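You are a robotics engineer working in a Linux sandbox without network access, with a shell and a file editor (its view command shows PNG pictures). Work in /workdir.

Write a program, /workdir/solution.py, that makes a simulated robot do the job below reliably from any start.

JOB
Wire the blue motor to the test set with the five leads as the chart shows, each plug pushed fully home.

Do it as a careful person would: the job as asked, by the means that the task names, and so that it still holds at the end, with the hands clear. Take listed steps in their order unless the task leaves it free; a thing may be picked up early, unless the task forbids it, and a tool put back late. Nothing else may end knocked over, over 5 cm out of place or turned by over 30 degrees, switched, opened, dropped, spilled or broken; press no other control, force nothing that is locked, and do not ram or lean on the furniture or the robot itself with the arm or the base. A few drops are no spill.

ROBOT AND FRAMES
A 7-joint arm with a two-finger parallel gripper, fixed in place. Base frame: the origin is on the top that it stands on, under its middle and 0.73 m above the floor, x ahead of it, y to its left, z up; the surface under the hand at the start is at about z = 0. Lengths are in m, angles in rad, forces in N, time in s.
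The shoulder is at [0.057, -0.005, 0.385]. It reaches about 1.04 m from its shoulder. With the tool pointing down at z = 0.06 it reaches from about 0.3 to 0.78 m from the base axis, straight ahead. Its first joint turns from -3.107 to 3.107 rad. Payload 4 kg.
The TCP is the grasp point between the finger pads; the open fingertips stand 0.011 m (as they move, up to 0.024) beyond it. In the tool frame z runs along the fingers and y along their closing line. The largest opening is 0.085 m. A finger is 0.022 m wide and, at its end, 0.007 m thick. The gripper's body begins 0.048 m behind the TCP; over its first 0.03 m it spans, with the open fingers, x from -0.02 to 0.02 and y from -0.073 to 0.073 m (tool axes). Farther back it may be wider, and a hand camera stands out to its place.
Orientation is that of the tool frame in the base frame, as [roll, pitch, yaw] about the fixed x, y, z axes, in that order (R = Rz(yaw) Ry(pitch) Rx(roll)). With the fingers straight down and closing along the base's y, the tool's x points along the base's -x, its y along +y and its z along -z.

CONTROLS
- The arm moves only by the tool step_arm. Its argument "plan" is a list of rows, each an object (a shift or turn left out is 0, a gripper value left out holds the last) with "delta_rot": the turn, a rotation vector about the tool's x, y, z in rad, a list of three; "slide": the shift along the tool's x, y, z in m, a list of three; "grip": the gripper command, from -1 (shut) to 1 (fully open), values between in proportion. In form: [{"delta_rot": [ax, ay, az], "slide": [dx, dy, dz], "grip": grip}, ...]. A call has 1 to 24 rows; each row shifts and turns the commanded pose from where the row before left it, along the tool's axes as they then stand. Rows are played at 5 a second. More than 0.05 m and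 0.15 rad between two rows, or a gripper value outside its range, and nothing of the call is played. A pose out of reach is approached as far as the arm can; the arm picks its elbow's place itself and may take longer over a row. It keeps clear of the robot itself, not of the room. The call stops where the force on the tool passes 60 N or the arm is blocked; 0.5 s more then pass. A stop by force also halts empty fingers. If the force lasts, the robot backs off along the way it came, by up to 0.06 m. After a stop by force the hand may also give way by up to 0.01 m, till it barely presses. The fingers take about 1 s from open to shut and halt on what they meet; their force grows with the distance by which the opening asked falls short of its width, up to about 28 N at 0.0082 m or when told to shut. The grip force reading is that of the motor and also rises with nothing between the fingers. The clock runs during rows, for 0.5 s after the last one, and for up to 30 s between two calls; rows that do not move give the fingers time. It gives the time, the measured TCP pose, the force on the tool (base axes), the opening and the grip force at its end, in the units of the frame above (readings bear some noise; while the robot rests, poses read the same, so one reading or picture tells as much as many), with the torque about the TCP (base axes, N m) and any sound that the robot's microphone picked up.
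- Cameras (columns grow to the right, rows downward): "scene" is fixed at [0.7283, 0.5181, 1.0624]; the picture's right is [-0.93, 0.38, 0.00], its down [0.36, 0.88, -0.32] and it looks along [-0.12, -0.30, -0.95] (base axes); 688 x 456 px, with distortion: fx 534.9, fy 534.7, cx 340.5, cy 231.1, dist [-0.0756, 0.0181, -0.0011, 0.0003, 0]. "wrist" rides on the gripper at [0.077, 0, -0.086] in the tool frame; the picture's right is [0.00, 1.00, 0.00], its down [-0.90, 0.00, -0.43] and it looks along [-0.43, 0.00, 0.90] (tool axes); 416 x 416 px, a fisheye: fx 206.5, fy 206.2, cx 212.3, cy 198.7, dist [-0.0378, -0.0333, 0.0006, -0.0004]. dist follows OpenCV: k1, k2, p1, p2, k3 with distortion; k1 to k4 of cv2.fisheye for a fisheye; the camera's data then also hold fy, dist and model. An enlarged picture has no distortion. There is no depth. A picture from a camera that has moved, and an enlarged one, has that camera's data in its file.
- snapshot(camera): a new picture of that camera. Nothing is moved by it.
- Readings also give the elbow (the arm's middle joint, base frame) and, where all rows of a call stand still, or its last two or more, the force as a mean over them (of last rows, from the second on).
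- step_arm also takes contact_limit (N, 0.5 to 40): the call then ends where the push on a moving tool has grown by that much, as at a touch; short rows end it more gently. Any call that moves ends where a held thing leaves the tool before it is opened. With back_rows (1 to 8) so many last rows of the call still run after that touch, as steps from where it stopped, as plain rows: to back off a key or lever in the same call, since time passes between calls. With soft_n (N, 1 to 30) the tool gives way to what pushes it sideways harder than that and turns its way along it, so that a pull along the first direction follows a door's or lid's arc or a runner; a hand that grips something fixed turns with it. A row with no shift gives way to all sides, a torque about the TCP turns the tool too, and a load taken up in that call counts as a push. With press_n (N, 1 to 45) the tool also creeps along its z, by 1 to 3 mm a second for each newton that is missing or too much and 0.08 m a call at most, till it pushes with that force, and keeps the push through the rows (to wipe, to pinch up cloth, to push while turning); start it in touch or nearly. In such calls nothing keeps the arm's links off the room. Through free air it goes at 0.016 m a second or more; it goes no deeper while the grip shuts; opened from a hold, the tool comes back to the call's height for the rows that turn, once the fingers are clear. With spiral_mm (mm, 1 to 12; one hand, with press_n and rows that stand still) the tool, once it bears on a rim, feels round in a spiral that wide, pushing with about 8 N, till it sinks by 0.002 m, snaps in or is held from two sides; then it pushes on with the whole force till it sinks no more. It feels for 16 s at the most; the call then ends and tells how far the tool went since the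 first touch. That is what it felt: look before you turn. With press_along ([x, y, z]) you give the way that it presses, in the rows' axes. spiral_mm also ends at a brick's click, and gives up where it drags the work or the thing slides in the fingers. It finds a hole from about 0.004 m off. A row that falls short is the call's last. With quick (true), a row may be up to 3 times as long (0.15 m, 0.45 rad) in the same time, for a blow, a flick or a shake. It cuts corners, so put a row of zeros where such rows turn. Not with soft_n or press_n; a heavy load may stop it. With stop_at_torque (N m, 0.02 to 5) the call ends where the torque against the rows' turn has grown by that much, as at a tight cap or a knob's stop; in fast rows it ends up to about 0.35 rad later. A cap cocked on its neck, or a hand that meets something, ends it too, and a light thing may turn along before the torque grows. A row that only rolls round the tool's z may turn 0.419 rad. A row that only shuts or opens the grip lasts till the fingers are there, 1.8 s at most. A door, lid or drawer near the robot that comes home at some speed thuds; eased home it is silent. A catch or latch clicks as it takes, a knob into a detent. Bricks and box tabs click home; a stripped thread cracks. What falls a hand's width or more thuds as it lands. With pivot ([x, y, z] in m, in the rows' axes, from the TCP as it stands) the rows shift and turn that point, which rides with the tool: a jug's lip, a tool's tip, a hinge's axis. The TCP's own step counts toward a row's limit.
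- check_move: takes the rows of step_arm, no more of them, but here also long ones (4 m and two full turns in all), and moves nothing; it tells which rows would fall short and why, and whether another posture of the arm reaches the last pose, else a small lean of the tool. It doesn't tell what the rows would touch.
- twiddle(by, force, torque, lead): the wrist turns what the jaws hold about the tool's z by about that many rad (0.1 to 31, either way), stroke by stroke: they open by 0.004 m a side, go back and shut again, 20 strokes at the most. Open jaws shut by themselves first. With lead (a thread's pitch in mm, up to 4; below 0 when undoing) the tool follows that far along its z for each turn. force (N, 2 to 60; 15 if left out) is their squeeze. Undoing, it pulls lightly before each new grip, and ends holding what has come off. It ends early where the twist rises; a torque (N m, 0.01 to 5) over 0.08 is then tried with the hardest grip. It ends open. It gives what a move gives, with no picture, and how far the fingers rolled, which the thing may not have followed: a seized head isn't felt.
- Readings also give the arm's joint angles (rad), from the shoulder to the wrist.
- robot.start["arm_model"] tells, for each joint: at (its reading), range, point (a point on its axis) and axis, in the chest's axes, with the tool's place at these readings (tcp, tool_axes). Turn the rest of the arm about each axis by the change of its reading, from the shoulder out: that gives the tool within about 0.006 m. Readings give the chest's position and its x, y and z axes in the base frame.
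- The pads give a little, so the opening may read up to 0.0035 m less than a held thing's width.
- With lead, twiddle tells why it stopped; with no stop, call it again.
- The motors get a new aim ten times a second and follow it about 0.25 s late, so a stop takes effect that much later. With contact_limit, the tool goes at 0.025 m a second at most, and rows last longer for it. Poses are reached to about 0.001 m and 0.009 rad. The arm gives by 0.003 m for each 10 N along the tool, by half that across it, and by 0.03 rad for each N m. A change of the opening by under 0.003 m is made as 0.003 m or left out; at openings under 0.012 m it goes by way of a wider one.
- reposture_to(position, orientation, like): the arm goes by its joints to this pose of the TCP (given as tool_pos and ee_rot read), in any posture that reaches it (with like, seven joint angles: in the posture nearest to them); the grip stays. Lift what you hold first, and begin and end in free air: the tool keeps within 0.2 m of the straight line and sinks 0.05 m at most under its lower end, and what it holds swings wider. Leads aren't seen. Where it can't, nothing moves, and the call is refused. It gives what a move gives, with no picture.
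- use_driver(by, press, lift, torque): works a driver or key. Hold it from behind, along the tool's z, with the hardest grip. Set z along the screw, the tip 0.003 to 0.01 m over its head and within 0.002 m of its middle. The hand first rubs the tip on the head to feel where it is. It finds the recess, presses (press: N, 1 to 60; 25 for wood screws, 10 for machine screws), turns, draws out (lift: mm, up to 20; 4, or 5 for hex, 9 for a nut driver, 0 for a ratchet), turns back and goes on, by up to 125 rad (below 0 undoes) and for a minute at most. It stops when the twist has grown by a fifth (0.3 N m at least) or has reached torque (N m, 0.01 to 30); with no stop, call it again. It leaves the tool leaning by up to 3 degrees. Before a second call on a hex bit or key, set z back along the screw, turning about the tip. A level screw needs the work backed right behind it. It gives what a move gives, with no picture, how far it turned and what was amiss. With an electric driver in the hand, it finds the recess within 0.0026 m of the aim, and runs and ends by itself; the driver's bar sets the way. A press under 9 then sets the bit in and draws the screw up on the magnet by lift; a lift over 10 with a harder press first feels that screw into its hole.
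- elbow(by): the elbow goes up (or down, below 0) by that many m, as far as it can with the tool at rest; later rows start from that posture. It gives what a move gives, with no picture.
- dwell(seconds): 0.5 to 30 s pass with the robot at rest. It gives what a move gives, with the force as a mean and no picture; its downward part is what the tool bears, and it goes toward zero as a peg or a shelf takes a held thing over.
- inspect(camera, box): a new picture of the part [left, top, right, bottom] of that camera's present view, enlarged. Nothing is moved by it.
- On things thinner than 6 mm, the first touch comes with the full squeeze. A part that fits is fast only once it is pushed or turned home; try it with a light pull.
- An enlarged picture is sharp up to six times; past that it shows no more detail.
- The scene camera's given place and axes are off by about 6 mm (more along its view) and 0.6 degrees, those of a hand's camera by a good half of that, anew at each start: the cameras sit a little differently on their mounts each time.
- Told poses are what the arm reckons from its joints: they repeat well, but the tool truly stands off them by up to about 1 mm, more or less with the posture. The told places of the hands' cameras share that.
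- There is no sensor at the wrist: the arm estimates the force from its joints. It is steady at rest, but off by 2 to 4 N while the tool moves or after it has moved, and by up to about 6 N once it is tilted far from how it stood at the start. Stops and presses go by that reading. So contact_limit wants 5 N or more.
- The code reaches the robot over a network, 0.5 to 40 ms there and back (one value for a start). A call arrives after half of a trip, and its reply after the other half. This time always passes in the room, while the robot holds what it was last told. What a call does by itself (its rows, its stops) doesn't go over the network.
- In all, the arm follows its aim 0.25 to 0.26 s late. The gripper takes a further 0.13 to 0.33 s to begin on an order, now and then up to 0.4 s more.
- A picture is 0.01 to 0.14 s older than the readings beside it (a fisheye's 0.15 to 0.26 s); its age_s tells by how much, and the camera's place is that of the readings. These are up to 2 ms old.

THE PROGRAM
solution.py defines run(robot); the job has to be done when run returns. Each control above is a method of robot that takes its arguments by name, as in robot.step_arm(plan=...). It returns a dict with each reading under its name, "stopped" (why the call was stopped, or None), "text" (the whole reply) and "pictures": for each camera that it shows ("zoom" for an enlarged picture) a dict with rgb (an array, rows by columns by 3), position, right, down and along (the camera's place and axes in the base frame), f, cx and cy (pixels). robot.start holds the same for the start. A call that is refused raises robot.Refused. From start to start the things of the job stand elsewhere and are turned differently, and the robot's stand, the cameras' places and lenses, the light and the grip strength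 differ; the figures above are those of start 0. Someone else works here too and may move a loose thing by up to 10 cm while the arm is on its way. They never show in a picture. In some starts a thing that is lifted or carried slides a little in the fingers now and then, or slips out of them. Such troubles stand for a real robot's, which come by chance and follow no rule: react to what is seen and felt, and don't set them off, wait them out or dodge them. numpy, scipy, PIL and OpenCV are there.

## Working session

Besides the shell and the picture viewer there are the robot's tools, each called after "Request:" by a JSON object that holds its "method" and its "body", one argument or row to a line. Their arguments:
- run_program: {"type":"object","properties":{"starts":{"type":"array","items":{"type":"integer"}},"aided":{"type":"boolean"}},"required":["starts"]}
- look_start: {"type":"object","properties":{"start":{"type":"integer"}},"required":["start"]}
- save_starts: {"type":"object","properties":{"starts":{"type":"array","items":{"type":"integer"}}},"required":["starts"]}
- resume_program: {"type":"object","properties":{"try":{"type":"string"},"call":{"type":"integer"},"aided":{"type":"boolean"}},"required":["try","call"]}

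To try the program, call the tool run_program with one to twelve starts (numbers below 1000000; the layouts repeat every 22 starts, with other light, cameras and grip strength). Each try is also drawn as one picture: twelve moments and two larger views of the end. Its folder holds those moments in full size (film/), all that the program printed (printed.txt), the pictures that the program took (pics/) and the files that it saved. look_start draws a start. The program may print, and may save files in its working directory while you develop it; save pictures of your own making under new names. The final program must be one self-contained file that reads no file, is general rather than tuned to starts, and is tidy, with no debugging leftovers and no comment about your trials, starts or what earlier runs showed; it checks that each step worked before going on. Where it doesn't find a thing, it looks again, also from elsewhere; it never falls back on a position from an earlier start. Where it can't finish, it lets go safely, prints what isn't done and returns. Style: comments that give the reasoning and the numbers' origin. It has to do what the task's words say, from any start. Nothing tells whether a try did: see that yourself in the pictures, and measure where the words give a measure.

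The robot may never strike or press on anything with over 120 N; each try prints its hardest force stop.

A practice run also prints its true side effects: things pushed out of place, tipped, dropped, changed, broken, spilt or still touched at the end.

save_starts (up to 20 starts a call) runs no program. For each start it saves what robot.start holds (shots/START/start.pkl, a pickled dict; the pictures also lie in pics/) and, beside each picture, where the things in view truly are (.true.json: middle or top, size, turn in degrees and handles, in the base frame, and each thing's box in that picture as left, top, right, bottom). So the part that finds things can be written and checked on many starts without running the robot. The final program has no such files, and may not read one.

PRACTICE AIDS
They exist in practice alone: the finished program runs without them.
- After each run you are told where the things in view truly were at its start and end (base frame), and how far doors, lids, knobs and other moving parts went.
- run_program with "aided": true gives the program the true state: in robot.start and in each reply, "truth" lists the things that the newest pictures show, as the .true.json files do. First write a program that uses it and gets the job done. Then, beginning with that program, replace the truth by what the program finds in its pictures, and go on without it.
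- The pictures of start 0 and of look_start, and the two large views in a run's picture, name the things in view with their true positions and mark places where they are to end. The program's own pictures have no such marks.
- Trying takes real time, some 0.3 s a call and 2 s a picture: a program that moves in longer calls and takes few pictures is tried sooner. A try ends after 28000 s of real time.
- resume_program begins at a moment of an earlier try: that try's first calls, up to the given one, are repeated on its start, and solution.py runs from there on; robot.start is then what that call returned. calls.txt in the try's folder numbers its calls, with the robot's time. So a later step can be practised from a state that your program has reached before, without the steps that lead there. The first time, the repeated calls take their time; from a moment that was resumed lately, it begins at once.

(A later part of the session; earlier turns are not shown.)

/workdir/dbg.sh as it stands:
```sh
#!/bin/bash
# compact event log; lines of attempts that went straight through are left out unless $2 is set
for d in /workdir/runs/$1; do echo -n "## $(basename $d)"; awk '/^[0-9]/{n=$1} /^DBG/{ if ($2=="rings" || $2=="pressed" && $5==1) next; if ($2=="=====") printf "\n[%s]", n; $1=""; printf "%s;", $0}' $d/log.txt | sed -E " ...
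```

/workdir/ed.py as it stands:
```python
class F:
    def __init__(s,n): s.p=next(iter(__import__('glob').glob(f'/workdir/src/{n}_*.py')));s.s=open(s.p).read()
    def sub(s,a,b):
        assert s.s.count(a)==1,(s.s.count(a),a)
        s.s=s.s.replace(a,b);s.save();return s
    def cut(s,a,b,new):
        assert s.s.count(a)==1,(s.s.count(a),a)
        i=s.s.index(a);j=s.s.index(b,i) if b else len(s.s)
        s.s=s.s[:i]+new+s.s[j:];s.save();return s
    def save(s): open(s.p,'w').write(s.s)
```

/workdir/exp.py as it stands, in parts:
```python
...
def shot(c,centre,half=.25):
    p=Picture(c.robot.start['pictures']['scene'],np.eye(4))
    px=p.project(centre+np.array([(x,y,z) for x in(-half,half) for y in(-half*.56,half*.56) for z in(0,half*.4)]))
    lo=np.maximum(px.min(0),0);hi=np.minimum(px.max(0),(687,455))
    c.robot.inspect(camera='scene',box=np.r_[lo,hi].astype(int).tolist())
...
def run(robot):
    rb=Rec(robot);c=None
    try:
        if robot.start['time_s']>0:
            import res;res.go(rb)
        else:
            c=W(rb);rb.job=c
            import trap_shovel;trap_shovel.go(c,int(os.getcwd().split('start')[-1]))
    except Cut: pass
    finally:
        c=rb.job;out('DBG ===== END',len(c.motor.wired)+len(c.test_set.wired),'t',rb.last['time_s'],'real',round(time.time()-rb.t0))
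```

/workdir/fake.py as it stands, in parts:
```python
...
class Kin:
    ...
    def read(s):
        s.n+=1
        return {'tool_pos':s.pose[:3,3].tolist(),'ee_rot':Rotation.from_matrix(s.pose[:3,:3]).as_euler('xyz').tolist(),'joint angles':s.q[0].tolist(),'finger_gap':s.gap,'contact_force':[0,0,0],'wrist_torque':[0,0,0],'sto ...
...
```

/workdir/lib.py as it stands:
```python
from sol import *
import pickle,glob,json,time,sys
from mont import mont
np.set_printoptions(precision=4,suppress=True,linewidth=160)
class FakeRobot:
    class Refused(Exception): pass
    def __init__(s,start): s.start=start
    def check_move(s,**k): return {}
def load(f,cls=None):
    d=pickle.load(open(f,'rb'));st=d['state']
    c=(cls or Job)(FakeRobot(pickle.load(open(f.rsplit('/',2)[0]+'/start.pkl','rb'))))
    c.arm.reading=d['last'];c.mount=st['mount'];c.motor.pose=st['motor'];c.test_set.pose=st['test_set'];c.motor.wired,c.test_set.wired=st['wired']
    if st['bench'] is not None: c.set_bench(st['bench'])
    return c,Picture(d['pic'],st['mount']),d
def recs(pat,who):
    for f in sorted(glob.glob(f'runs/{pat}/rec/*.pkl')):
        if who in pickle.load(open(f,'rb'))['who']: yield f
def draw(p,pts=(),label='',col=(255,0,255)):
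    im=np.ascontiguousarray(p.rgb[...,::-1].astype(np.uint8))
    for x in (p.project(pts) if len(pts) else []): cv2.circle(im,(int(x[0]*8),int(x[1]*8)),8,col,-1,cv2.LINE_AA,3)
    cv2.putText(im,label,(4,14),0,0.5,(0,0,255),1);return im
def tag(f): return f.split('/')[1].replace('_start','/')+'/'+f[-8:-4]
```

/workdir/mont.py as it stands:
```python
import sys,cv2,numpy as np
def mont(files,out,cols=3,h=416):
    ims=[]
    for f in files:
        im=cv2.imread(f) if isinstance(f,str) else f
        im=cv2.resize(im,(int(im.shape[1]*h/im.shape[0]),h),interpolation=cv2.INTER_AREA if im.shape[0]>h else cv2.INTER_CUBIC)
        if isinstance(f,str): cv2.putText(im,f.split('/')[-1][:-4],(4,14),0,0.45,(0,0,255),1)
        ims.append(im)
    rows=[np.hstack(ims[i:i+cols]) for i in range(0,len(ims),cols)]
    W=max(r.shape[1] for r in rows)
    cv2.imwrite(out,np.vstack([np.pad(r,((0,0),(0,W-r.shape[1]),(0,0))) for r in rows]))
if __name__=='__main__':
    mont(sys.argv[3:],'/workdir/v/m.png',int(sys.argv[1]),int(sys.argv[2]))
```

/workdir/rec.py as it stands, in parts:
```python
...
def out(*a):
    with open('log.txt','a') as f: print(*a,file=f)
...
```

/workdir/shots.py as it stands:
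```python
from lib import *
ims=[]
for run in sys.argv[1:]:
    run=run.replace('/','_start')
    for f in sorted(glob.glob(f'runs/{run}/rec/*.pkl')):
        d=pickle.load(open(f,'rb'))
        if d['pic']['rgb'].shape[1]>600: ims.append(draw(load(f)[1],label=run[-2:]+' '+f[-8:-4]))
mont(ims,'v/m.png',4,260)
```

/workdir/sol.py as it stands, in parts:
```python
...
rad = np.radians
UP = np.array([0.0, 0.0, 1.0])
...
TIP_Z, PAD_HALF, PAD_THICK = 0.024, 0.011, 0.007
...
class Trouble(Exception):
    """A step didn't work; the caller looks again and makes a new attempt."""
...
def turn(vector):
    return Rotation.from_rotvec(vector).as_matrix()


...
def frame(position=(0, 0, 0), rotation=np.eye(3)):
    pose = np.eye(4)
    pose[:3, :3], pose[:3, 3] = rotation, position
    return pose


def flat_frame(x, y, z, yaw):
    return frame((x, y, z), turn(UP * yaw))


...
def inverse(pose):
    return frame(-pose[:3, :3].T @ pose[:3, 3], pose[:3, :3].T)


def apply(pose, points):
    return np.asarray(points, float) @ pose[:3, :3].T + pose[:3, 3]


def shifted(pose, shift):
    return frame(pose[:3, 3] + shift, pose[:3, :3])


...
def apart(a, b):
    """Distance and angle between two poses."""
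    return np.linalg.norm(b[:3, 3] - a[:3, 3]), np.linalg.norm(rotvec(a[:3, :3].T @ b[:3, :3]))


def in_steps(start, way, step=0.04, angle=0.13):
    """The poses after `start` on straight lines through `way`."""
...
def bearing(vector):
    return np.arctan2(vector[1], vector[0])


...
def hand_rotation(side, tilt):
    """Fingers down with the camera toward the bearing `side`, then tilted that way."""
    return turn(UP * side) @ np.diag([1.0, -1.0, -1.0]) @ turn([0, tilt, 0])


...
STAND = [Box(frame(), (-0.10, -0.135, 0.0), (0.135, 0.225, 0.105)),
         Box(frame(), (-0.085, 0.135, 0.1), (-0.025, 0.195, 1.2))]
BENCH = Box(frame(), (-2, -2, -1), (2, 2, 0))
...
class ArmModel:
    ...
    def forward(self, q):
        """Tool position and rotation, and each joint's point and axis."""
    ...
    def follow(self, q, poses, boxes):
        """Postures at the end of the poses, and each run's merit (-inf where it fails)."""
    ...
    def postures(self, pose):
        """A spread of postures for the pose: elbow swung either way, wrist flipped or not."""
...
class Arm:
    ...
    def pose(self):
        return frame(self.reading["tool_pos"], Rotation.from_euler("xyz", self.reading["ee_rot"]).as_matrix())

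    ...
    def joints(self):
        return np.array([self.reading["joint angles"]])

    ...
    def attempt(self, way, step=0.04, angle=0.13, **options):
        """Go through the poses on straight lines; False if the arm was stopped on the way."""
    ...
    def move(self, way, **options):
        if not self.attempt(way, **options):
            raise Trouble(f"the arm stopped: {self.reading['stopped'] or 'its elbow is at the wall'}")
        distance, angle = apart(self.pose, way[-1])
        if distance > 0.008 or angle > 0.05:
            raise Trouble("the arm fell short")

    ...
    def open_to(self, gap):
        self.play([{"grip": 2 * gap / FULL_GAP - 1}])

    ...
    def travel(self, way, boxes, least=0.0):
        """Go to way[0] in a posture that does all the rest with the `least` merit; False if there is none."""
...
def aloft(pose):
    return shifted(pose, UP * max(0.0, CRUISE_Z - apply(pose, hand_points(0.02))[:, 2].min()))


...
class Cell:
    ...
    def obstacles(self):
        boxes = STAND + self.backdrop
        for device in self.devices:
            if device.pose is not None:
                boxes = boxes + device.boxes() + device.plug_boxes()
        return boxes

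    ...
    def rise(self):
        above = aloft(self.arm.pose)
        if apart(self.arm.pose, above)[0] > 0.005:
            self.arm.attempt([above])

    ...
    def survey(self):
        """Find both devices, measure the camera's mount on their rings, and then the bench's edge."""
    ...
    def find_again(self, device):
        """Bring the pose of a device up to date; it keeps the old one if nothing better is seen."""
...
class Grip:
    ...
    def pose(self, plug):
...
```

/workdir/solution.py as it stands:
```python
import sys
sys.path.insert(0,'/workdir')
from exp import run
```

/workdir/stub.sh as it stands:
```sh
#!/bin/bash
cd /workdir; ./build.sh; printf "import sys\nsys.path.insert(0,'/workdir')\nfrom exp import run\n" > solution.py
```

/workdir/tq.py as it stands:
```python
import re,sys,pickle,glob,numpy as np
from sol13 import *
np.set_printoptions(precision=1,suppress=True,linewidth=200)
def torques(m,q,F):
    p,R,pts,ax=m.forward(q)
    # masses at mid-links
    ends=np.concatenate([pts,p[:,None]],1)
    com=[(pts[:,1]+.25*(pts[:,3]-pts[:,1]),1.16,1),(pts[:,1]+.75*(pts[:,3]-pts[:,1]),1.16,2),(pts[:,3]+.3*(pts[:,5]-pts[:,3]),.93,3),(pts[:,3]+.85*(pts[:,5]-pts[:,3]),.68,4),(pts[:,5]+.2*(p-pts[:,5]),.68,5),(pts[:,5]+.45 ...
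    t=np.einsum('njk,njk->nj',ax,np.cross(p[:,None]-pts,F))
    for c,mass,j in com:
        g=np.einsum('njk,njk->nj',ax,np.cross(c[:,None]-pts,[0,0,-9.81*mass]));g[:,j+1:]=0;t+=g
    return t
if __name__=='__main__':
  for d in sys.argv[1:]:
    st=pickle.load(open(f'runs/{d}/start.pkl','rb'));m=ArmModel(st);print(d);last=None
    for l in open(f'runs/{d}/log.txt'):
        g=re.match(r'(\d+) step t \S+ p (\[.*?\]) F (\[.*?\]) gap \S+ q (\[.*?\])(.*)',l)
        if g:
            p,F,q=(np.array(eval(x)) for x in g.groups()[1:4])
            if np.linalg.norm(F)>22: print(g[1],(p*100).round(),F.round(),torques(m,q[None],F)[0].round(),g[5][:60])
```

View /workdir/v/a.png

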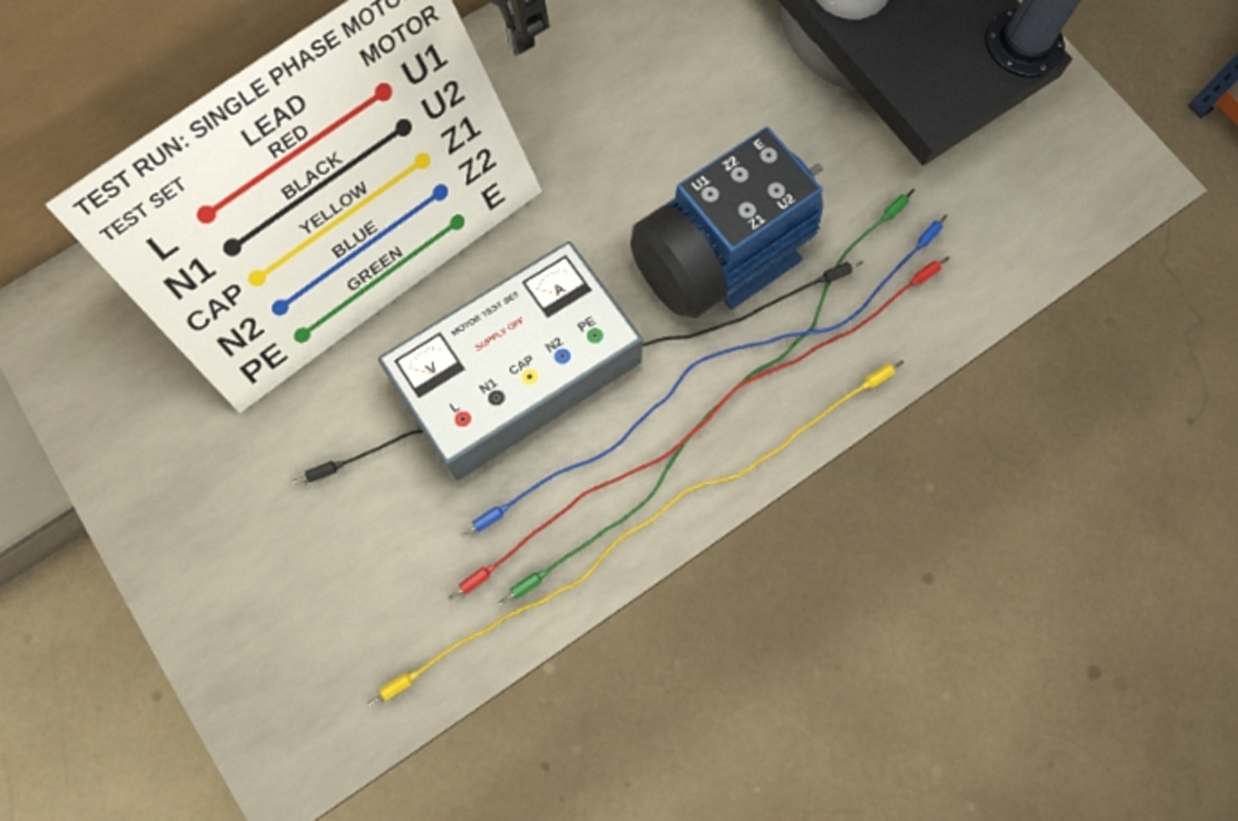

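```bash
cd /workdir && cat trap_push.py; grep -l "trap_push" runs/*/solution.py | head -3; for d in runs/04[5-9]_start{13,35,57,79} runs/05[0-5]_start{13,35,57,79}; do [ -f $d/log.txt ] && echo $d $(grep -c . $d/log.txt) $(grep DBG $d/log.txt | grep -v "=====" | head -3 | cut -c1-60 | tr '\n' ' '); done; sed -n 144,256p src/c_plugs.py
```

```text
from sol import *
from rec import out
def go(c,n):
    c.survey();arm=c.arm;T=c.footing()
    u,step={13:(.095,.004),57:(.045,.004),79:(.095,.02)}[n]
    R=hand_rotation(bearing(T[:3,1]),0)
    at=lambda v,z=.035: frame(apply(T,(u,v+PAD_HALF,z+TIP_Z)),R)
    way=[aloft(at(.08)),at(.08),at(0.0)]
    out('DBG travel',arm.travel(way,STAND+c.backdrop+[BENCH]))
    c.debug('shot')
    arm.open_to(0);arm.move(way[1:2])
    for v in (.052,.035,.018,0.0):
        ok=arm.attempt([at(v)],step=step)
        out('DBG push',v,ok,arm.force.round().astype(int),arm.sounds)
        c.debug('shot')
    arm.attempt([at(.02)]);c.rise();c.look_down(apply(T,(0.05,0,0)),.35,bearing(c.bench[:3,1]));c.snapshot();c.debug('shot')
    c.find_again(c.test_set);out('DBG set',apply(inverse(T),c.test_set.pose[:3,3]).round(4),np.degrees(wrap(bearing(c.test_set.pose[:3,0])-bearing(T[:3,0]))).round(1))
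runs/045_start13 255 DBG prop {'black': np.float64(0.005), 'blue': np.float64(0.1 DBG peel [0.008, 0.018, 0.349, 0.0, 0.0, 0.0] 103.0 DBG peeled [253 27 12] [-8 0 -2] 0.0131
runs/046_start13 206 DBG prop {'black': np.float64(0.005), 'blue': np.float64(0.1 DBG peel [0.008, 0.018, 0.349, 0.0, 0.0, 0.0] 103.0 DBG peeled [248 25 17] [-4 1 -3] 0.0128
runs/047_start13 114 DBG travel True DBG push 0.052 True [ 7 21 -4] DBG push 0.035 True [16 22 -5]
runs/048_start13 307 DBG prop {'black': np.float64(0.005), 'blue': np.float64(0.1 DBG peel [0.015, 0.018, 0.349, 0.0, 0.0, 0.0] 58.0 DBG peeled [255 6 14] [-7 0 -2] 0.0128
runs/045_start57 253 DBG prop {'red': np.float64(0.178), 'green': np.float64(0.20 DBG peel [0.008, 0.018, 0.349, 0.0, 0.0, 0.0] 103.0 DBG peeled [251 27 14] [-5 -2 -1] 0.0127
runs/046_start57 204 DBG prop {'black': np.float64(0.004), 'red': np.float64(0.17 DBG peel [0.008, 0.018, 0.349, 0.0, 0.0, 0.0] 103.0 DBG peeled [250 25 17] [-3 -2 0] 0.0127
runs/047_start57 113 DBG travel True DBG push 0.052 True [ 6 22 -4] DBG push 0.035 True [11 25 -4]
runs/048_start57 287 DBG prop {'blue': np.float64(0.123), 'red': np.float64(0.179 DBG peel [0.015, 0.018, 0.349, 0.0, 0.0, 0.0] 58.0 DBG peeled [252 4 16] [-5 -2 -1] 0.0127
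runs/045_start79 252 DBG prop {'black': np.float64(0.004), 'red': np.float64(0.15 DBG peel [0.008, 0.018, 0.349, 0.0, 0.0, 0.0] 103.0 DBG peeled [252 26 15] [-6 -4 -2] 0.0128
runs/046_start79 314 DBG prop {'black': np.float64(0.005), 'blue': np.float64(0.1 DBG peel [0.008, 0.018, 0.349, 0.0, 0.0, 0.0] 103.0 DBG peeled [251 26 16] [-4 -1 -1] 0.0128
runs/047_start79 113 DBG travel True DBG push 0.052 True [ 6 21 -5] DBG push 0.035 True [15 17 -5]
runs/048_start79 323 DBG prop {'black': np.float64(0.004), 'red': np.float64(0.15 DBG peel [0.015, 0.018, 0.349, 0.0, 0.0, 0.0] 58.0 DBG peeled [255 6 12] [-7 -2 -2] 0.0128
runs/049_start79 12 DBG L 0.3694904022918957 DBG [(-inf, 0), (-inf, 15), (-inf, 30), (-inf, 45), (-inf, 6 DBG s 219 [ 94 91 347] [ -4 -1 -15] 0.002
runs/050_start79 39 DBG L 0.3694904022918957 DBG [(-inf, -15), (-inf, 0), (-inf, 15), (-inf, 30), (-inf, DBG s 219 [ 81 93 367] [ -3 0 -26] 0.0024 [[ 1.3 0.8
runs/051_start79 9 DBG L 0.3694904022918957 DBG [(0.28, -15), (-inf, 0), (-inf, 15), (0.36, 30), (0.32, DBG s 219 0.4 [106 97 340] [ -3 0 -13] 0.0024 stopped in
runs/052_start79 18 DBG L 0.3694904022918957 DBG [(-inf, -15)] DBG s 219 0.4 [129 112 381] [ -6 -3 -22] 0.0024 [[ 1.2 0
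runs/053_start79 58 DBG L 0.3694904022918957 DBG [(-inf, -15)] DBG s 222 0.53 [106 102 522] [ 1 -2 -28] 0.0024
runs/054_start79 48 DBG L 0.3694904022918957 DBG [(-inf, -15)] DBG s 222 0.53 [105 102 520] [ -1 -2 -30] 0.0024
runs/055_start79 45 DBG L 0.3694904022918957 DBG [(-inf, -15)] DBG s 222 0.53 [105 102 519] [ 1 -3 -31] 0.0024
class BenchView:
    """A picture of the bench, as maps of how much each pixel looks like each lead."""

    def __init__(self, picture, centre, radius, bench, boxes):
        self.picture, self.bench, self.boxes = picture, bench, boxes
        self.grid = plane_grid(frame((*centre[:2], PLUG_RADIUS)), radius, radius, 0.002)
        self.in_sight = self.sees(self.grid)
        # The bench is the lightest large thing there; the floor and shadows are darker.
        colours = picture.sample(self.grid)[self.in_sight]
        colours = colours if len(colours) > 100 else picture.rgb.reshape(-1, 3)
        colours = colours[np.argsort(colours.sum(1))]
        white = np.median(colours[len(colours) * 7 // 10:len(colours) * 19 // 20], axis=0)
        red, green, blue = np.log((cv2.GaussianBlur(picture.rgb, (0, 0), 0.6) + 4) / (white + 4)).transpose(2, 0, 1)
        tint = (2 * red - green - blue) / np.sqrt(6) + 1j * (green - blue) / np.sqrt(2)
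        self.paint = {colour: ramp(np.abs(tint) / strength, 0.25, 0.7)
                      * ramp(np.abs(wrap(np.angle(tint) - rad(hue))), rad(32), rad(18))
                      for colour, (hue, strength) in TINTS.items()}
        # Black is told from shadow by being narrow: darker than all within 0.01 m of it.
        dark = -(red + green + blue) / 3 * ramp(np.abs(tint), 0.33, 0.2)
        width = 2 * round(0.01 * picture.focal[0] / np.linalg.norm(picture.pose[:3, 3] - centre)) + 1
        narrow = cv2.morphologyEx(dark.astype(np.float32), cv2.MORPH_TOPHAT, np.ones((width, width)))
        self.paint["black"] = ramp(narrow, 0.2, 0.75)
        # The shadow beside a plug is narrow too, but stays under 1.0, where sharp black has 1.3 or more.
        self.solid = dict(self.paint, black=self.paint["black"] * ramp(dark, 0.9, 1.25))
        self.dark = ramp(dark, 0.5, 1.0)

    def sees(self, points):
        return self.picture.shows(points) & ~hidden(self.picture.pose[:3, 3], points, self.boxes)

    def shares(self, colour, plug, changes):
        """The share of that colour in the body's two halves, and in four patches round it."""
        along = np.linspace(-BODY + 0.003, -0.003, 8)
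        patches = [plug_patch([y], along) for y in (-0.004, 0.004, -0.0105, 0.0105)]
        patches += [plug_patch([-0.006, -0.005, 0.005, 0.006], z) for z in ((0.005, 0.008), (-0.036, -0.038))]
        paint = self.picture.sample(moved(plug, changes, np.vstack(patches)), self.paint[colour])
        return paint.reshape(len(changes), 6, -1).mean(2)

    def plug_near(self, colour, spot):
        """The likeliest plug of that colour with its body at about the spot."""
        def contrast(changes):
            shares = self.shares(colour, pose, changes)
            return shares[:, :2].mean(1) - shares[:, 2:].mean(1)

        pose = lying_plug(*spot[:2], 0.0) @ frame(-BODY_MIDDLE)
        shifts = np.arange(-0.009, 0.01, 0.003)
        coarse = np.array([(0, y, z, yaw, 0, 0) for y in shifts for z in shifts for yaw in rad(np.arange(0, 180, 15))])
        pose = after(pose, coarse[contrast(coarse).argmax()])
        pose = after(pose, climb(contrast, (0, 0.002, 0.004, 0.15, 0, 0), 3))
        shares = self.shares(colour, pose, np.zeros((1, 6)))[0]
        return Plug(colour, self.pin_first(colour, pose), shares[:2].min() - (shares[2:].max() + shares[2:].mean()) / 2, self)

    def pin_first(self, colour, pose):
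        """That pose of a plug's body or the reverse: the colour goes on in the taper and the cable, not in the pin."""
        ends = np.array([np.zeros(6), (0, 0, 0, np.pi, 0, 0)])
        taper = plug_patch((-0.001, 0.0, 0.001), -BODY - np.linspace(0.003, 0.014, 10))
        cable = plug_patch(np.linspace(-0.004, 0.004, 7), -BODY - np.linspace(TAPER, 0.028, 10))
        taper, cable = (self.picture.sample(moved(pose, ends, patch), self.paint[colour]).reshape(2, 10, -1)
                        for patch in (taper, cable))
        return after(pose, ends[(taper.min(2) + 0.3 * cable.max(2)).mean(1).argmax()])

    def shows_body(self, colour, pose):
        """Whether a plug's body at that pose has its colour; black counts even where it merges with shadow."""
        body = apply(pose, plug_patch((-0.004, 0.0, 0.004), np.linspace(-BODY + 0.002, -0.002, 10)))
        # One of the three facets in view may glint, which takes the black out of it.
        paint, least = (self.dark, 0.42) if colour == "black" else (self.paint[colour], 0.65)
        return self.picture.sample(body[None], paint).mean() > least

    def plugs(self):
        """All loose plugs in sight, the likeliest first."""
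        found = []
        for colour, paint in self.paint.items():
            top = self.picture.sample(self.grid, paint)
            # Blobs as wide as a plug: blurred by 0.005 m, less blurred by 0.014 m.
            blobs = (cv2.GaussianBlur(top, (0, 0), 2.5) - cv2.GaussianBlur(top, (0, 0), 7)) * self.in_sight
            peaks = (blobs > 0.22) & (blobs == cv2.dilate(blobs, np.ones((7, 7))))
            found += [self.plug_near(colour, spot) for spot in self.grid[peaks][np.argsort(-blobs[peaks])[:16]]]
        plugs = []
        for plug in sorted(found, key=lambda plug: -plug.likeness):
            twin = any(other.colour == plug.colour and np.linalg.norm(other.middle - plug.middle) < 0.035 for other in plugs)
            if plug.likeness > 0.45 and not twin:
                plugs.append(plug)
        return plugs

    def cable(self, plug):
        """Pieces of a plug's cable, each with its distance from the plug's front, as far as it can be followed."""
        point, heading = apply(plug.pose, (0, 0, -BODY - TAPER)) * (1, 1, 0) + UP * CABLE_RADIUS, plug.yaw + np.pi
        bends, step = rad(np.arange(-42, 43, 6)), 0.008
        for back in np.arange(BODY + TAPER + step, 0.3, step):
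            ways = np.c_[np.cos(heading + bends), np.sin(heading + bends), np.zeros(len(bends))]
            # Looking 0.02 m ahead bridges the places where other cables cross it.
            paint = self.picture.sample(point + ways[:, None] * np.linspace(0.003, 0.02, 10)[:, None], self.paint[plug.colour])
            best = (paint.mean(1) - 0.15 * np.abs(bends)).argmax()
            point, heading = point + step * ways[best], heading + bends[best]
            if paint[best].mean() < 0.2 or not self.sees(point):
                return
            yield back, Plug(plug.colour, lying_plug(*point[:2], heading + np.pi, CABLE_RADIUS), paint[best].min(), self)

    def paint_at(self, points, but=None):
        """How much the points look like any lead, or any `but` the one of that colour."""
        paint = np.max([paint for colour, paint in self.solid.items() if colour != but], 0)
        # Beyond the edge there is only the brown floor.
        return self.picture.sample(points, paint) * (apply(inverse(self.bench), points)[..., 1] < -0.005)

    def clutter(self, plug, across, along, but=None):
        """The most lead colour in a patch given in a lying plug's frame."""
        return self.paint_at(apply(plug, plug_patch(across, along))[None], but).max()

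    def bare_radius(self, points, but):
        """How far the bench is seen to be bare round the points, but for one lead."""
        bare = self.in_sight & (self.paint_at(self.grid, but) < 0.4)
        radius = cv2.distanceTransform(np.pad(bare, 1).astype(np.uint8), cv2.DIST_L2, 5) * 0.002
        cells = np.clip(np.round((points - self.grid[0, 0])[..., :2] / 0.002).astype(int) + 1, 0, len(radius) - 1)
        return radius[cells[..., 1], cells[..., 0]]
```

```bash
cd /workdir && cat > t6.py <<'E'
from lib import *
from tq import torques
np.set_printoptions(precision=1,suppress=True,linewidth=200)
cs=[load(sorted(glob.glob(f'runs/058_start{n}/rec/*.pkl'))[9])[0] for n in (13,35,57,79)]
for c in cs: print(c.test_set.pose[:3,3]*100,np.degrees(bearing(c.test_set.pose[:3,0])))
c=cs[1];m=c.arm.model
T=flat_frame(*c.test_set.pose[:2,3],0,bearing(c.test_set.pose[:3,0]));TR=T[:3,:3]
boxes=STAND+c.backdrop+[BENCH]
def test(R,u,v,dv,F):
    at=lambda d: T@frame(np.array((u,v+d,.055))-R@(0,0,TIP_Z),R)
    way=[aloft(at(0)),at(0),at(dv)]
    q=m.postures(way[0]);q1,me=m.follow(q,in_steps(way[0],way[:2]),boxes);q2,m2=m.follow(q1,in_steps(way[1],way[2:]),boxes);me=np.minimum(me,m2)
    if not (me>0).any(): return 'none'
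    t=np.abs(torques(m,q2,TR@F));use=(t/[35,35,35,35,9,9,9]).max(1)
    lik=me+.5*m.forward(q)[2][:,3,2];i=lik.argmax();j=np.where(me>.3,use,9).argmin()
    return f'default {use[i]:.2f} {t[i].round()} m{me[i]:.1f} | best {use[j]:.2f} {t[j].round()} q{q2[j].round(1)} m{me[j]:.1f}'
for side in (0,-90):
  for lean in (10,25,40):
    for tilt in (0,20,40):
        R=turn([-rad(lean),0,0])@turn([0,-rad(tilt),0])@hand_rotation(rad(side),0)
        print('front',side,lean,tilt,test(R,0,.08,-.045,np.array([0,29.,-18])))
for u,N in ((0,41.),(.06,30.),(-.06,30.)):
  for tilt in (-15,0,20):
        R=turn([0,-rad(tilt),0])@hand_rotation(rad(90),0)
        print('rear',u,tilt,test(R,u,-.125,.045,np.array([0,-N,0])))
E
python t6.py
```

```text
[61.3 14.   7.3] -0.6366720925174554
[61.3 13.9  7.3] -0.6576827806424519
[61.2 13.8  7.3] -0.6831430908526749
[61.3 13.9  7.3] -0.7245251692737811
front 0 10 0 default 0.89 [16. 31. 16.  5.  7.  5.  0.] m1.0 | best 0.86 [16. 30. 18.  3.  8.  3.  0.] q[ 0.5  1.1  0.3  1.3 -0.1  0.9 -0.3] m1.0
front 0 10 20 default 0.73 [16. 26. 20.  0.  3.  5.  0.] m1.0 | best 0.65 [16. 23. 23.  3.  4.  3.  0.] q[ 0.9  1.   0.6  1.7 -0.6  0.4  0. ] m0.9
front 0 10 40 default 0.65 [16. 19. 23.  8.  3.  2.  0.] m1.0 | best 0.61 [16. 21. 21.  6.  4.  4.  0.] q[ 0.9  1.   0.4  2.  -0.6 -0.4 -0. ] m0.7
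front 0 25 0 default 0.93 [16. 31. 16.  3.  8.  8.  0.] m1.0 | best 0.90 [16. 32. 15.  3.  8.  8.  0.] q[ 0.5  1.2 -0.   1.   0.4  1.2 -0.7] m1.0
front 0 25 20 default 1.10 [16. 26. 20.  2.  4. 10.  0.] m1.0 | best 0.65 [16. 23. 23.  5.  6.  5.  0.] q[ 1.   1.1  0.6  1.5 -0.   0.6 -0.6] m1.0
front 0 25 40 default 0.78 [16. 16. 23. 13.  0.  7.  0.] m1.0 | best 0.66 [16. 16. 23. 13.  1.  5.  0.] q[ 1.3  1.3  0.9  1.9 -1.   0.1  0.2] m0.5
front 0 40 0 default 1.17 [16. 29. 18.  2. 11.  7.  0.] m0.5 | best 0.98 [16. 31. 15.  2.  9.  9.  0.] q[ 0.6  1.4  0.1  0.8  0.5  1.5 -0.8] m0.4
front 0 40 20 default 1.28 [16. 28. 17.  1.  4. 12.  0.] m1.0 | best 0.86 [16. 22. 22.  9.  8.  7.  0.] q[ 1.1  1.3  0.8  1.3 -0.   0.8 -0.6] m1.0
front 0 40 40 default 1.37 [16. 29.  9.  2.  2. 12.  0.] m1.0 | best 0.59 [16. 13. 20. 19.  5.  1.  0.] q[ 1.5  1.6  1.2  1.7 -0.8  0.4 -0.1] m0.8
front -90 10 0 default 0.89 [16. 31. 16.  5.  7.  5.  0.] m1.0 | best 0.86 [16. 30. 18.  3.  8.  4.  0.] q[ 0.5  1.1  0.3  1.3 -0.1  0.9 -1.9] m1.0
front -90 10 20 default 0.74 [16. 26. 20.  0.  3.  5.  0.] m1.0 | best 0.65 [16. 23. 23.  3.  4.  3.  0.] q[ 0.9  1.   0.6  1.7 -0.6  0.4 -1.6] m0.9
front -90 10 40 default 0.65 [16. 18. 23.  9.  3.  4.  0.] m1.0 | best 0.61 [16. 21. 21.  6.  4.  5.  0.] q[0.9 1.  0.4 2.  2.5 0.4 1.6] m0.7
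front -90 25 0 default 0.93 [16. 31. 16.  3.  8.  8.  0.] m1.0 | best 0.93 [16. 31. 16.  3.  8.  8.  0.] q[ 0.5  1.2  0.1  1.   0.3  1.2 -2.3] m1.0
front -90 25 20 default 1.08 [16. 26. 20.  2.  4. 10.  0.] m1.0 | best 0.65 [16. 23. 23.  5.  6.  5.  0.] q[ 1.   1.1  0.6  1.5 -0.   0.6 -2.2] m1.0
front -90 25 40 default 0.89 [16. 16. 23. 13.  0.  8.  0.] m1.0 | best 0.66 [16. 16. 23. 14.  1.  6.  0.] q[ 1.3  1.3  0.9  1.9  2.  -0.1  1.9] m0.4
front -90 40 0 default 1.17 [16. 29. 18.  3. 11.  7.  0.] m0.5 | best 1.00 [16. 31. 15.  2.  9.  9.  0.] q[ 0.6  1.4  0.1  0.8  0.5  1.5 -2.3] m0.4
front -90 40 20 default 1.29 [16. 28. 17.  1.  4. 12.  0.] m1.0 | best 0.87 [16. 23. 22.  8.  7.  8.  0.] q[ 1.1  1.3  0.7  1.3  0.1  0.8 -2.3] m1.0
front -90 40 40 default 1.37 [16. 28. 10.  1.  2. 12.  0.] m1.0 | best 0.59 [16. 13. 21. 18.  5.  1.  0.] q[ 1.4  1.6  1.2  1.7  2.4 -0.4  1.4] m0.8
rear 0 -15 default 1.33 [23. 27. 21.  9. 12.  0.  0.] m1.0 | best 1.21 [23. 22. 23.  2. 11.  7.  0.] q[-0.3  1.4 -1.1  1.  -2.2 -1.5 -2.2] m0.4
rear 0 0 default 0.93 [23. 25. 23.  9.  8.  1.  0.] m1.0 | best 0.87 [23. 20. 27.  3.  8.  8.  0.] q[-0.2  1.1 -0.6  1.4  0.7  0.9  0.9] m0.7
rear 0 20 default 0.67 [22. 23. 24.  9.  1.  3.  0.] m1.0 | best 0.66 [22. 23. 23.  9.  1.  5.  0.] q[ 0.2  0.9  0.1  1.9 -0.6  0.1  2. ] m0.8
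rear 0.06 -15 default 1.02 [19. 30. 11. 11.  9.  2.  0.] m0.3 | best 1.01 [19. 30. 10. 11.  9.  2.  0.] q[ 0.2  1.4  0.6  0.6 -0.6  1.5  1.7] m0.3
rear 0.06 0 default 0.80 [18. 27. 17.  9.  7.  0.  0.] m1.0 | best 0.74 [18. 22. 21.  0.  7.  6.  0.] q[-0.3  1.3 -1.   1.2 -2.1 -1.2 -2.2] m0.4
rear 0.06 20 default 0.69 [18. 24. 18.  9.  2.  2.  0.] m1.0 | best 0.66 [18. 23. 19.  8.  2.  5.  0.] q[ 0.1  0.9 -0.1  1.7 -2.8 -0.2 -2.1] m0.6
rear -0.06 -15 default 0.89 [15. 24. 16.  8.  8.  0.  0.] m1.0 | best 0.79 [15. 28.  0.  6.  7.  6.  0.] q[ 0.7  1.5  1.4  1.4 -1.3  1.7  2.2] m0.4
rear -0.06 0 default 0.64 [15. 22. 16.  8.  5.  0.  0.] m1.0 | best 0.56 [15. 20. 19.  5.  5.  5.  0.] q[-0.1  0.9 -0.4  1.7  0.5  0.6  1. ] m1.0
rear -0.06 20 default 0.58 [14. 20. 16.  7.  1.  2.  0.] m1.0 | best 0.55 [14. 19. 17.  6.  1.  5.  0.] q[ 0.1  0.8 -0.1  2.1 -0.8 -0.1  2.2] m0.7
```

```bash
cd /workdir && rm -rf src_ctx15 && cp -r src src_ctx15 && cat > trap_walk.py <<'E'
from sol import *
from rec import out
def footing(c): return flat_frame(*c.test_set.pose[:2, 3], 0.0, bearing(c.test_set.pose[:3, 0]))
def go(c,n):
    from exp import shot
    c.survey();arm=c.arm;home=footing(c);H=home[:3,:3]
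    LIFT,PRE,LEAN={13:(.008,26,15),35:(.011,26,15),57:(.008,31,15),79:(.011,22,20)}[n]
    ref=[None,None]
    def rep(tag):
        out('DBG s',tag,np.round(H.T@(arm.pose[:3,3]-ref[0][:3,3])*1000).astype(int),(H.T@(arm.force-ref[1])).round().astype(int),(arm.reading['stopped'] or '')[:30],arm.sounds);arm.sounds=''
    def strain(pose,tag):
        for _ in range(4):
            arm.attempt([pose],step=.004);rep(tag)
            if apart(arm.pose,pose)[0]<.003: break
    def touch(u,side,lean,shift):
        R=turn([-lean,0,0])@turn([0,-rad(25),0])@hand_rotation(np.pi/2,0)
        tip=R@(-side*PAD_HALF,0,TIP_Z)
        on,off=(footing(c)@frame((u,side*v,.055)-tip,R) for v in (.07,.082))
        c.rise();arm.open_to(0)
        if not arm.travel([aloft(off),off,shifted(on,shift)],c.obstacles()+[BENCH]): raise Trouble('reach')
        arm.move([off]);ref[1]=arm.force;arm.attempt([on],step=.004);ref[0]=arm.pose
        out('DBG q',arm.joints[0].round(1))
        return on
    def where():
        c.rise();c.find_again(c.test_set);shot(c,apply(home,(.03,.04,0)),.18)
        d=inverse(home)@c.test_set.pose;out('DBG ===== set',(d[:3,3]*1000).round(1),np.degrees(bearing(d[:3,0])).round(1))
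        return d
    for k in range(3):
        front=H[:,1];shift=apply(home,(0,.03,0))-apply(footing(c),(0,.07,0))
        on=touch(0,1,rad(LEAN),shift)
        for _ in range(4):
            lack=PRE-(arm.force-ref[1])@front
            if lack<2 or (on[:3,3]-arm.pose[:3,3])@front>.01: break
            arm.attempt([shifted(arm.pose,-front*lack*.0007)],step=.004);rep('pre')
        strain(shifted(arm.pose,UP*LIFT),'up')
        if k==0: shot(c,apply(home,(.03,.04,0)),.18)
        strain(shifted(on,shift+UP*LIFT),'back')
        arm.attempt([shifted(arm.pose,-UP*(LIFT+.004))],step=.004);rep('down')
        strain(shifted(arm.pose,front*.012),'out')
        d=where()
        for _ in range(2):
            yaw=bearing(d[:3,0]);lag=-d[1,3]
            if lag<.008 and abs(yaw)<rad(4): break
            u=np.clip(-.008*yaw/max(lag,.005),-.09,.09)
            shift=apply(home,(u,-.07,0))-apply(footing(c),(u,-.07,0))
            on=touch(u,-1,0,shift);out('DBG u',round(u,3))
            strain(shifted(on,shift),'fwd')
            strain(shifted(arm.pose,-front*.012),'out')
            d=where()
E
python - <<'E'
from ed import F
F('/workdir/exp.py') if False else None
s=open('/workdir/exp.py').read().replace('trap_shovel','trap_walk');open('/workdir/exp.py','w').write(s)
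E
./stub.sh; tail -4 exp.py
```

```text
            import trap_walk;trap_walk.go(c,int(os.getcwd().split('start')[-1]))
    except Cut: pass
    finally:
        c=rb.job;out('DBG ===== END',len(c.motor.wired)+len(c.test_set.wired),'t',rb.last['time_s'],'real',round(time.time()-rb.t0))
```

Request:
{"method": "run_program", "body": {
  "starts": [13,35,57,79],
  "aided": true
}}

```text
start 13: the program ran to its end; ended at 357 s after 297 calls; force stops 0; side effects: none; picture: runs/059_start13/film.png
truly, at the start (base frame, m): red test lead middle [0.47, 0.303, 0.003]; red plug middle [0.779, 0.307, 0.006], turned -80.0 degrees; red plug middle [0.16, 0.306, 0.006], turned 84.0 degrees; black test lead middle [0.55, 0.184, 0.002]; black plug middle [0.852, 0.115, 0.006], turned -104.0 degrees; black plug middle [0.248, 0.25, 0.011], turned -62.0 degrees; yellow test lead middle [0.593, 0.362, 0.002]; yellow plug middle [0.902, 0.351, 0.006], turned 61.0 degrees; yellow plug middle [0.283, 0.372, 0.006], turned 49.0 degrees; blue test lead middle [0.428, 0.27, 0.003]; blue plug middle [0.733, 0.26, 0.006], turned 102.0 degrees; blue plug middle [0.127, 0.27, 0.006], turned 94.0 degrees; green test lead middle [0.435, 0.295, 0.002]; green plug middle [0.738, 0.341, 0.006], turned 64.0 degrees; green plug middle [0.137, 0.221, 0.006], turned 69.0 degrees; blue motor middle [0.326, 0.154, 0.069], turned -179.0 degrees
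truly, at the end (base frame, m): red test lead middle [0.47, 0.303, 0.003]; red plug middle [0.779, 0.307, 0.006], turned -82.0 degrees; red plug middle [0.16, 0.306, 0.006], turned 86.0 degrees; black test lead middle [0.556, 0.201, 0.002]; black plug middle [0.846, 0.101, 0.006], turned -106.0 degrees; black plug middle [0.256, 0.246, 0.01], turned -58.0 degrees; yellow test lead middle [0.593, 0.362, 0.002]; yellow plug middle [0.902, 0.351, 0.006], turned 61.0 degrees; yellow plug middle [0.283, 0.372, 0.006], turned 49.0 degrees; blue test lead middle [0.426, 0.271, 0.003]; blue plug middle [0.733, 0.26, 0.006], turned 121.0 degrees; blue plug middle [0.124, 0.27, 0.006], turned 98.0 degrees; green test lead middle [0.435, 0.295, 0.002]; green plug middle [0.738, 0.341, 0.006], turned 61.0 degrees; green plug middle [0.137, 0.221, 0.006], turned 27.0 degrees; motor test set middle [0.612, 0.138, 0.037], turned -180.0 degrees

start 35: the program ran to its end; ended at 353 s after 293 calls; force stops 0; side effects: none; picture: runs/059_start35/film.png
truly, at the start (base frame, m): red test lead middle [0.47, 0.303, 0.003]; red plug middle [0.779, 0.307, 0.006], turned -80.0 degrees; red plug middle [0.16, 0.306, 0.006], turned 84.0 degrees; black test lead middle [0.55, 0.184, 0.002]; black plug middle [0.852, 0.115, 0.006], turned -104.0 degrees; black plug middle [0.248, 0.25, 0.011], turned -62.0 degrees; yellow test lead middle [0.593, 0.362, 0.002]; yellow plug middle [0.902, 0.351, 0.006], turned 61.0 degrees; yellow plug middle [0.283, 0.372, 0.006], turned 49.0 degrees; blue test lead middle [0.428, 0.27, 0.003]; blue plug middle [0.733, 0.26, 0.006], turned 102.0 degrees; blue plug middle [0.127, 0.27, 0.006], turned 94.0 degrees; green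 test lead middle [0.435, 0.295, 0.002]; green plug middle [0.738, 0.341, 0.006], turned 64.0 degrees; green plug middle [0.137, 0.221, 0.006], turned 69.0 degrees; wiring chart middle [0.686, -0.104, 0.133], turned -175.0 degrees
truly, at the end (base frame, m): red test lead middle [0.47, 0.303, 0.003]; red plug middle [0.779, 0.307, 0.006], turned -80.0 degrees; red plug middle [0.16, 0.306, 0.006], turned 84.0 degrees; black test lead middle [0.558, 0.195, 0.002]; black plug middle [0.853, 0.102, 0.006], turned -100.0 degrees; black plug middle [0.256, 0.245, 0.01], turned -60.0 degrees; yellow test lead middle [0.593, 0.362, 0.002]; yellow plug middle [0.902, 0.351, 0.006], turned 61.0 degrees; yellow plug middle [0.283, 0.372, 0.006], turned 49.0 degrees; blue test lead middle [0.426, 0.271, 0.003]; blue plug middle [0.733, 0.26, 0.006], turned 124.0 degrees; blue plug middle [0.123, 0.27, 0.006], turned 97.0 degrees; green test lead middle [0.435, 0.295, 0.002]; green plug middle [0.738, 0.341, 0.006], turned 55.0 degrees; green plug middle [0.137, 0.221, 0.006], turned 76.0 degrees; motor test set middle [0.615, 0.138, 0.038], turned 177.0 degrees

start 57: the program ran to its end; ended at 356 s after 298 calls; force stops 0; side effects: none; picture: runs/059_start57/film.png
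truly, at the start (base frame, m): red test lead middle [0.47, 0.303, 0.003]; red plug middle [0.779, 0.307, 0.006], turned -80.0 degrees; red plug middle [0.16, 0.306, 0.006], turned 84.0 degrees; black test lead middle [0.55, 0.184, 0.002]; black plug middle [0.248, 0.25, 0.011], turned -62.0 degrees; yellow test lead middle [0.593, 0.362, 0.002]; yellow plug middle [0.902, 0.351, 0.006], turned 61.0 degrees; yellow plug middle [0.283, 0.372, 0.006], turned 49.0 degrees; blue test lead middle [0.428, 0.27, 0.003]; blue plug middle [0.733, 0.26, 0.006], turned 102.0 degrees; blue plug middle [0.127, 0.27, 0.006], turned 94.0 degrees; green test lead middle [0.435, 0.295, 0.002]; green plug middle [0.738, 0.341, 0.006], turned 64.0 degrees; green plug middle [0.137, 0.221, 0.006], turned 69.0 degrees; blue motor middle [0.326, 0.154, 0.069], turned -179.0 degrees; motor test set middle [0.613, 0.139, 0.038], turned 179.0 degrees
truly, at the end (base frame, m): red test lead middle [0.47, 0.303, 0.003]; red plug middle [0.779, 0.307, 0.006], turned -80.0 degrees; red plug middle [0.16, 0.306, 0.006], turned 84.0 degrees; black test lead middle [0.555, 0.2, 0.002]; black plug middle [0.848, 0.101, 0.006], turned -107.0 degrees; black plug middle [0.253, 0.244, 0.01], turned -58.0 degrees; yellow test lead middle [0.593, 0.362, 0.002]; yellow plug middle [0.902, 0.351, 0.006], turned 61.0 degrees; yellow plug middle [0.283, 0.372, 0.006], turned 49.0 degrees; blue test lead middle [0.426, 0.272, 0.003]; blue plug middle [0.733, 0.26, 0.006], turned 110.0 degrees; blue plug middle [0.122, 0.27, 0.006], turned 98.0 degrees; green test lead middle [0.435, 0.295, 0.002]; green plug middle [0.738, 0.341, 0.006], turned 55.0 degrees; green plug middle [0.137, 0.221, 0.006],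 turned 76.0 degrees; motor test set middle [0.614, 0.139, 0.038], turned 180.0 degrees

start 79: the program ran to its end; ended at 355 s after 295 calls; force stops 0; side effects: none; picture: runs/059_start79/film.png
truly, at the start (base frame, m): red test lead middle [0.47, 0.303, 0.003]; red plug middle [0.779, 0.307, 0.006], turned -80.0 degrees; red plug middle [0.16, 0.306, 0.006], turned 84.0 degrees; black test lead middle [0.55, 0.184, 0.002]; black plug middle [0.852, 0.115, 0.006], turned -104.0 degrees; black plug middle [0.248, 0.25, 0.011], turned -62.0 degrees; yellow test lead middle [0.593, 0.362, 0.002]; yellow plug middle [0.902, 0.351, 0.006], turned 61.0 degrees; yellow plug middle [0.283, 0.372, 0.006], turned 49.0 degrees; blue test lead middle [0.428, 0.27, 0.003]; blue plug middle [0.733, 0.26, 0.006], turned 102.0 degrees; blue plug middle [0.127, 0.27, 0.006], turned 94.0 degrees; green test lead middle [0.435, 0.295, 0.002]; green plug middle [0.738, 0.341, 0.006], turned 64.0 degrees; green plug middle [0.137, 0.221, 0.006], turned 69.0 degrees; blue motor middle [0.326, 0.154, 0.069], turned -179.0 degrees
truly, at the end (base frame, m): red test lead middle [0.47, 0.303, 0.003]; red plug middle [0.779, 0.307, 0.006], turned -80.0 degrees; red plug middle [0.16, 0.306, 0.006], turned 84.0 degrees; black test lead middle [0.558, 0.199, 0.002]; black plug middle [0.851, 0.103, 0.006], turned -98.0 degrees; black plug middle [0.256, 0.245, 0.01], turned -58.0 degrees; yellow test lead middle [0.593, 0.362, 0.002]; yellow plug middle [0.902, 0.351, 0.006], turned 61.0 degrees; yellow plug middle [0.283, 0.372, 0.006], turned 49.0 degrees; blue test lead middle [0.426, 0.272, 0.003]; blue plug middle [0.733, 0.26, 0.006], turned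 102.0 degrees; blue plug middle [0.122, 0.27, 0.006], turned 98.0 degrees; green test lead middle [0.435, 0.295, 0.002]; green plug middle [0.738, 0.341, 0.006], turned 55.0 degrees; green plug middle [0.137, 0.221, 0.006], turned 79.0 degrees; motor test set middle [0.614, 0.139, 0.038], turned 178.0 degrees
```

```bash
cd /workdir && ./dbg.sh '059_start13'; ./dbg.sh '059_start79' | head -3; python shots.py 059/13 059/35 059/57 059/79; python - <<'E'
import cv2;print(cv2.imread('/workdir/v/m.png').shape)
E
```

```text
## 059_start13 q [.8 1. .3 1.6 .5 .4 .5]; s pre [-1 -2 1] [0 18 -5]; s pre [-1 -2 1] [2 23 -6]; s pre [0 -2 1] [3 25 -8]; s up [-1 -3 2] [5 25 -15]; s up [-2 -4 7] [2 23 -18]; s up [-2 -4 9] [1 20 -17]; s back [-2 -37 9] [-3 23 -16]; s back [-2 -37 9] [-3 26 -16]; s back [0 -37 10] [-4 28 -15]; s back [4 -41 10] [0 28 -14]; s down [4 -41 8] [-8 28 5]; s out [4 -40 7] [-8 16 8]; s out [6 -40 5] [-2 6 3]; s out [5 -36 5] [0 0 0]; s out [3 -27 8] [0 1 -1];
[119] set [3.7 -38.8 72.9] .3; q [.1 .9 . 2. -. -.1 1.5]; u -.001; s fwd [-4 18 0] [-1 -30 1]; s fwd [-5 40 0] [3 -30 -4]; s out [-5 40 0] [1 -16 -1]; s out [-4 39 0] [1 -3 -1]; s out [-5 30 2] [0 1 0];
[151] set [2.6 .2 73. ] -2.7; q [.9 1. .4 1.6 .3 .4 .6]; s pre [0 -1 0] [2 16 -4]; s pre [0 -1 1] [2 23 -5]; s pre [0 -2 2] [2 24 -5]; s pre [0 -2 2] [3 26 -6]; s up [-1 -4 3] [4 26 -18]; s up [-3 -6 7] [1 23 -18]; s up [-2 -6 11] [-4 19 -17]; s up [-1 -6 12] [-6 14 -11]; s back [0 -24 13] [1 30 -11]; s back [-6 -47 11] [1 22 -6]; s back [-6 -46 11] [-3 16 1]; s back [-6 -46 9] [-3 9 5]; s down [-4 -45 0] [-1 9 8]; s out [-5 -44 -7] [-1 -1 -1]; s out [-4 -33 -1] [1 -1 -1];
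[193] set [-.9 -45.1 72.6] 1.5; q [. .9 -. 2. -. -.1 1.6]; u -.005; s fwd [-1 23 1] [0 -31 2]; s fwd [0 48 0] [0 -29 0]; s out [0 47 0] [1 -15 0]; s out [0 47 0] [3 -3 0]; s out [-1 37 0] [-1 0 1];
[225] set [.2 2.1 72.8] .8; q [.9 1. .5 1.6 .1 .3 .8]; s pre [0 -2 1] [0 18 -5]; s pre [0 -2 1] [-1 22 -4]; s pre [0 -2 1] [0 25 -5]; s up [-1 -3 3] [5 25 -17]; s up [-2 -4 7] [2 24 -19]; s back [-2 -46 11] [-7 18 -16]; s back [-2 -46 10] [-13 14 -10]; s back [-2 -46 10] [-20 10 -4]; s back [12 -44 15] [1 6 0]; s down [15 -44 6] [-2 5 4]; s out [14 -37 2] [-1 -1 0]; s out [15 -32 6] [-1 -1 -1];
[264] set [2.3 -41.6 72.5] 4.2; q [. .9 -. 2. .1 -.2 1.5]; u -.014; s fwd [-7 20 1] [-1 -33 5]; s fwd [-7 44 1] [3 -33 2]; s out [-7 43 0] [3 -18 -1]; s out [-7 43 0] [2 -6 -1]; s out [-9 36 1] [2 0 -1]; s out [-7 30 2] [0 1 0];
[297] set [-.1 .2 72.7] .7;
[297] END 0 t 356.5 real 270;
## 059_start79 q [.9 1. .3 1.6 .5 .5 .5]; s pre [0 -1 1] [2 14 -2]; s pre [0 -1 1] [3 19 -4]; s pre [0 -1 1] [2 21 -4]; s up [-2 -3 3] [6 19 -19]; s up [-2 -3 13] [1 19 -16]; s back [7 -11 13] [0 1 -3] stopped in row 10: the arm was; s back [7 -12 15] [11 23 -5]; s back [8 -12 14] [1 3 -3] stopped in row 8: the arm was; s back [7 -12 15] [12 23 -6]; s down [7 -12 14] [6 26 17]; s out [8 -11 13] [5 16 20]; s out [4 -10 3] [5 9 7]; s out [4 -8 8] [1 0 0]; s out [8 0 14] [-1 0 0];
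[118] set [3.9 -10.3 73. ] -2.6; q [.2 .9 .1 1.9 . -. 1.3]; u .035; s fwd [0 0 0] [2 -14 0]; s fwd [1 3 1] [3 -25 0]; s fwd [1 12 2] [8 -27 -2]; s out [-1 11 1] [5 -14 -2]; s out [-2 11 2] [2 -2 -1]; s out [2 1 3] [0 2 -1];
[151] set [3.3 .5 72.6] -.6; q [.9 1.1 .4 1.6 .4 .5 .6]; s pre [0 -1 1] [2 15 -5]; s pre [0 -1 1] [2 18 -5]; s pre [-1 -1 1] [1 21 -4]; s up [-2 -2 5] [5 22 -16]; s up [-2 -2 13] [1 18 -17]; s back [-5 -29 14] [1 30 -16]; s back [-3 -48 13] [-2 22 -14]; s back [-3 -48 13] [-1 15 -11]; s back [-3 -47 13] [-3 9 -8]; s down [-3 -47 12] [-10 9 17]; s out [1 -42 2] [1 0 -1]; s out [-3 -34 12] [2 -1 -1];
(1820, 1580, 3)
```

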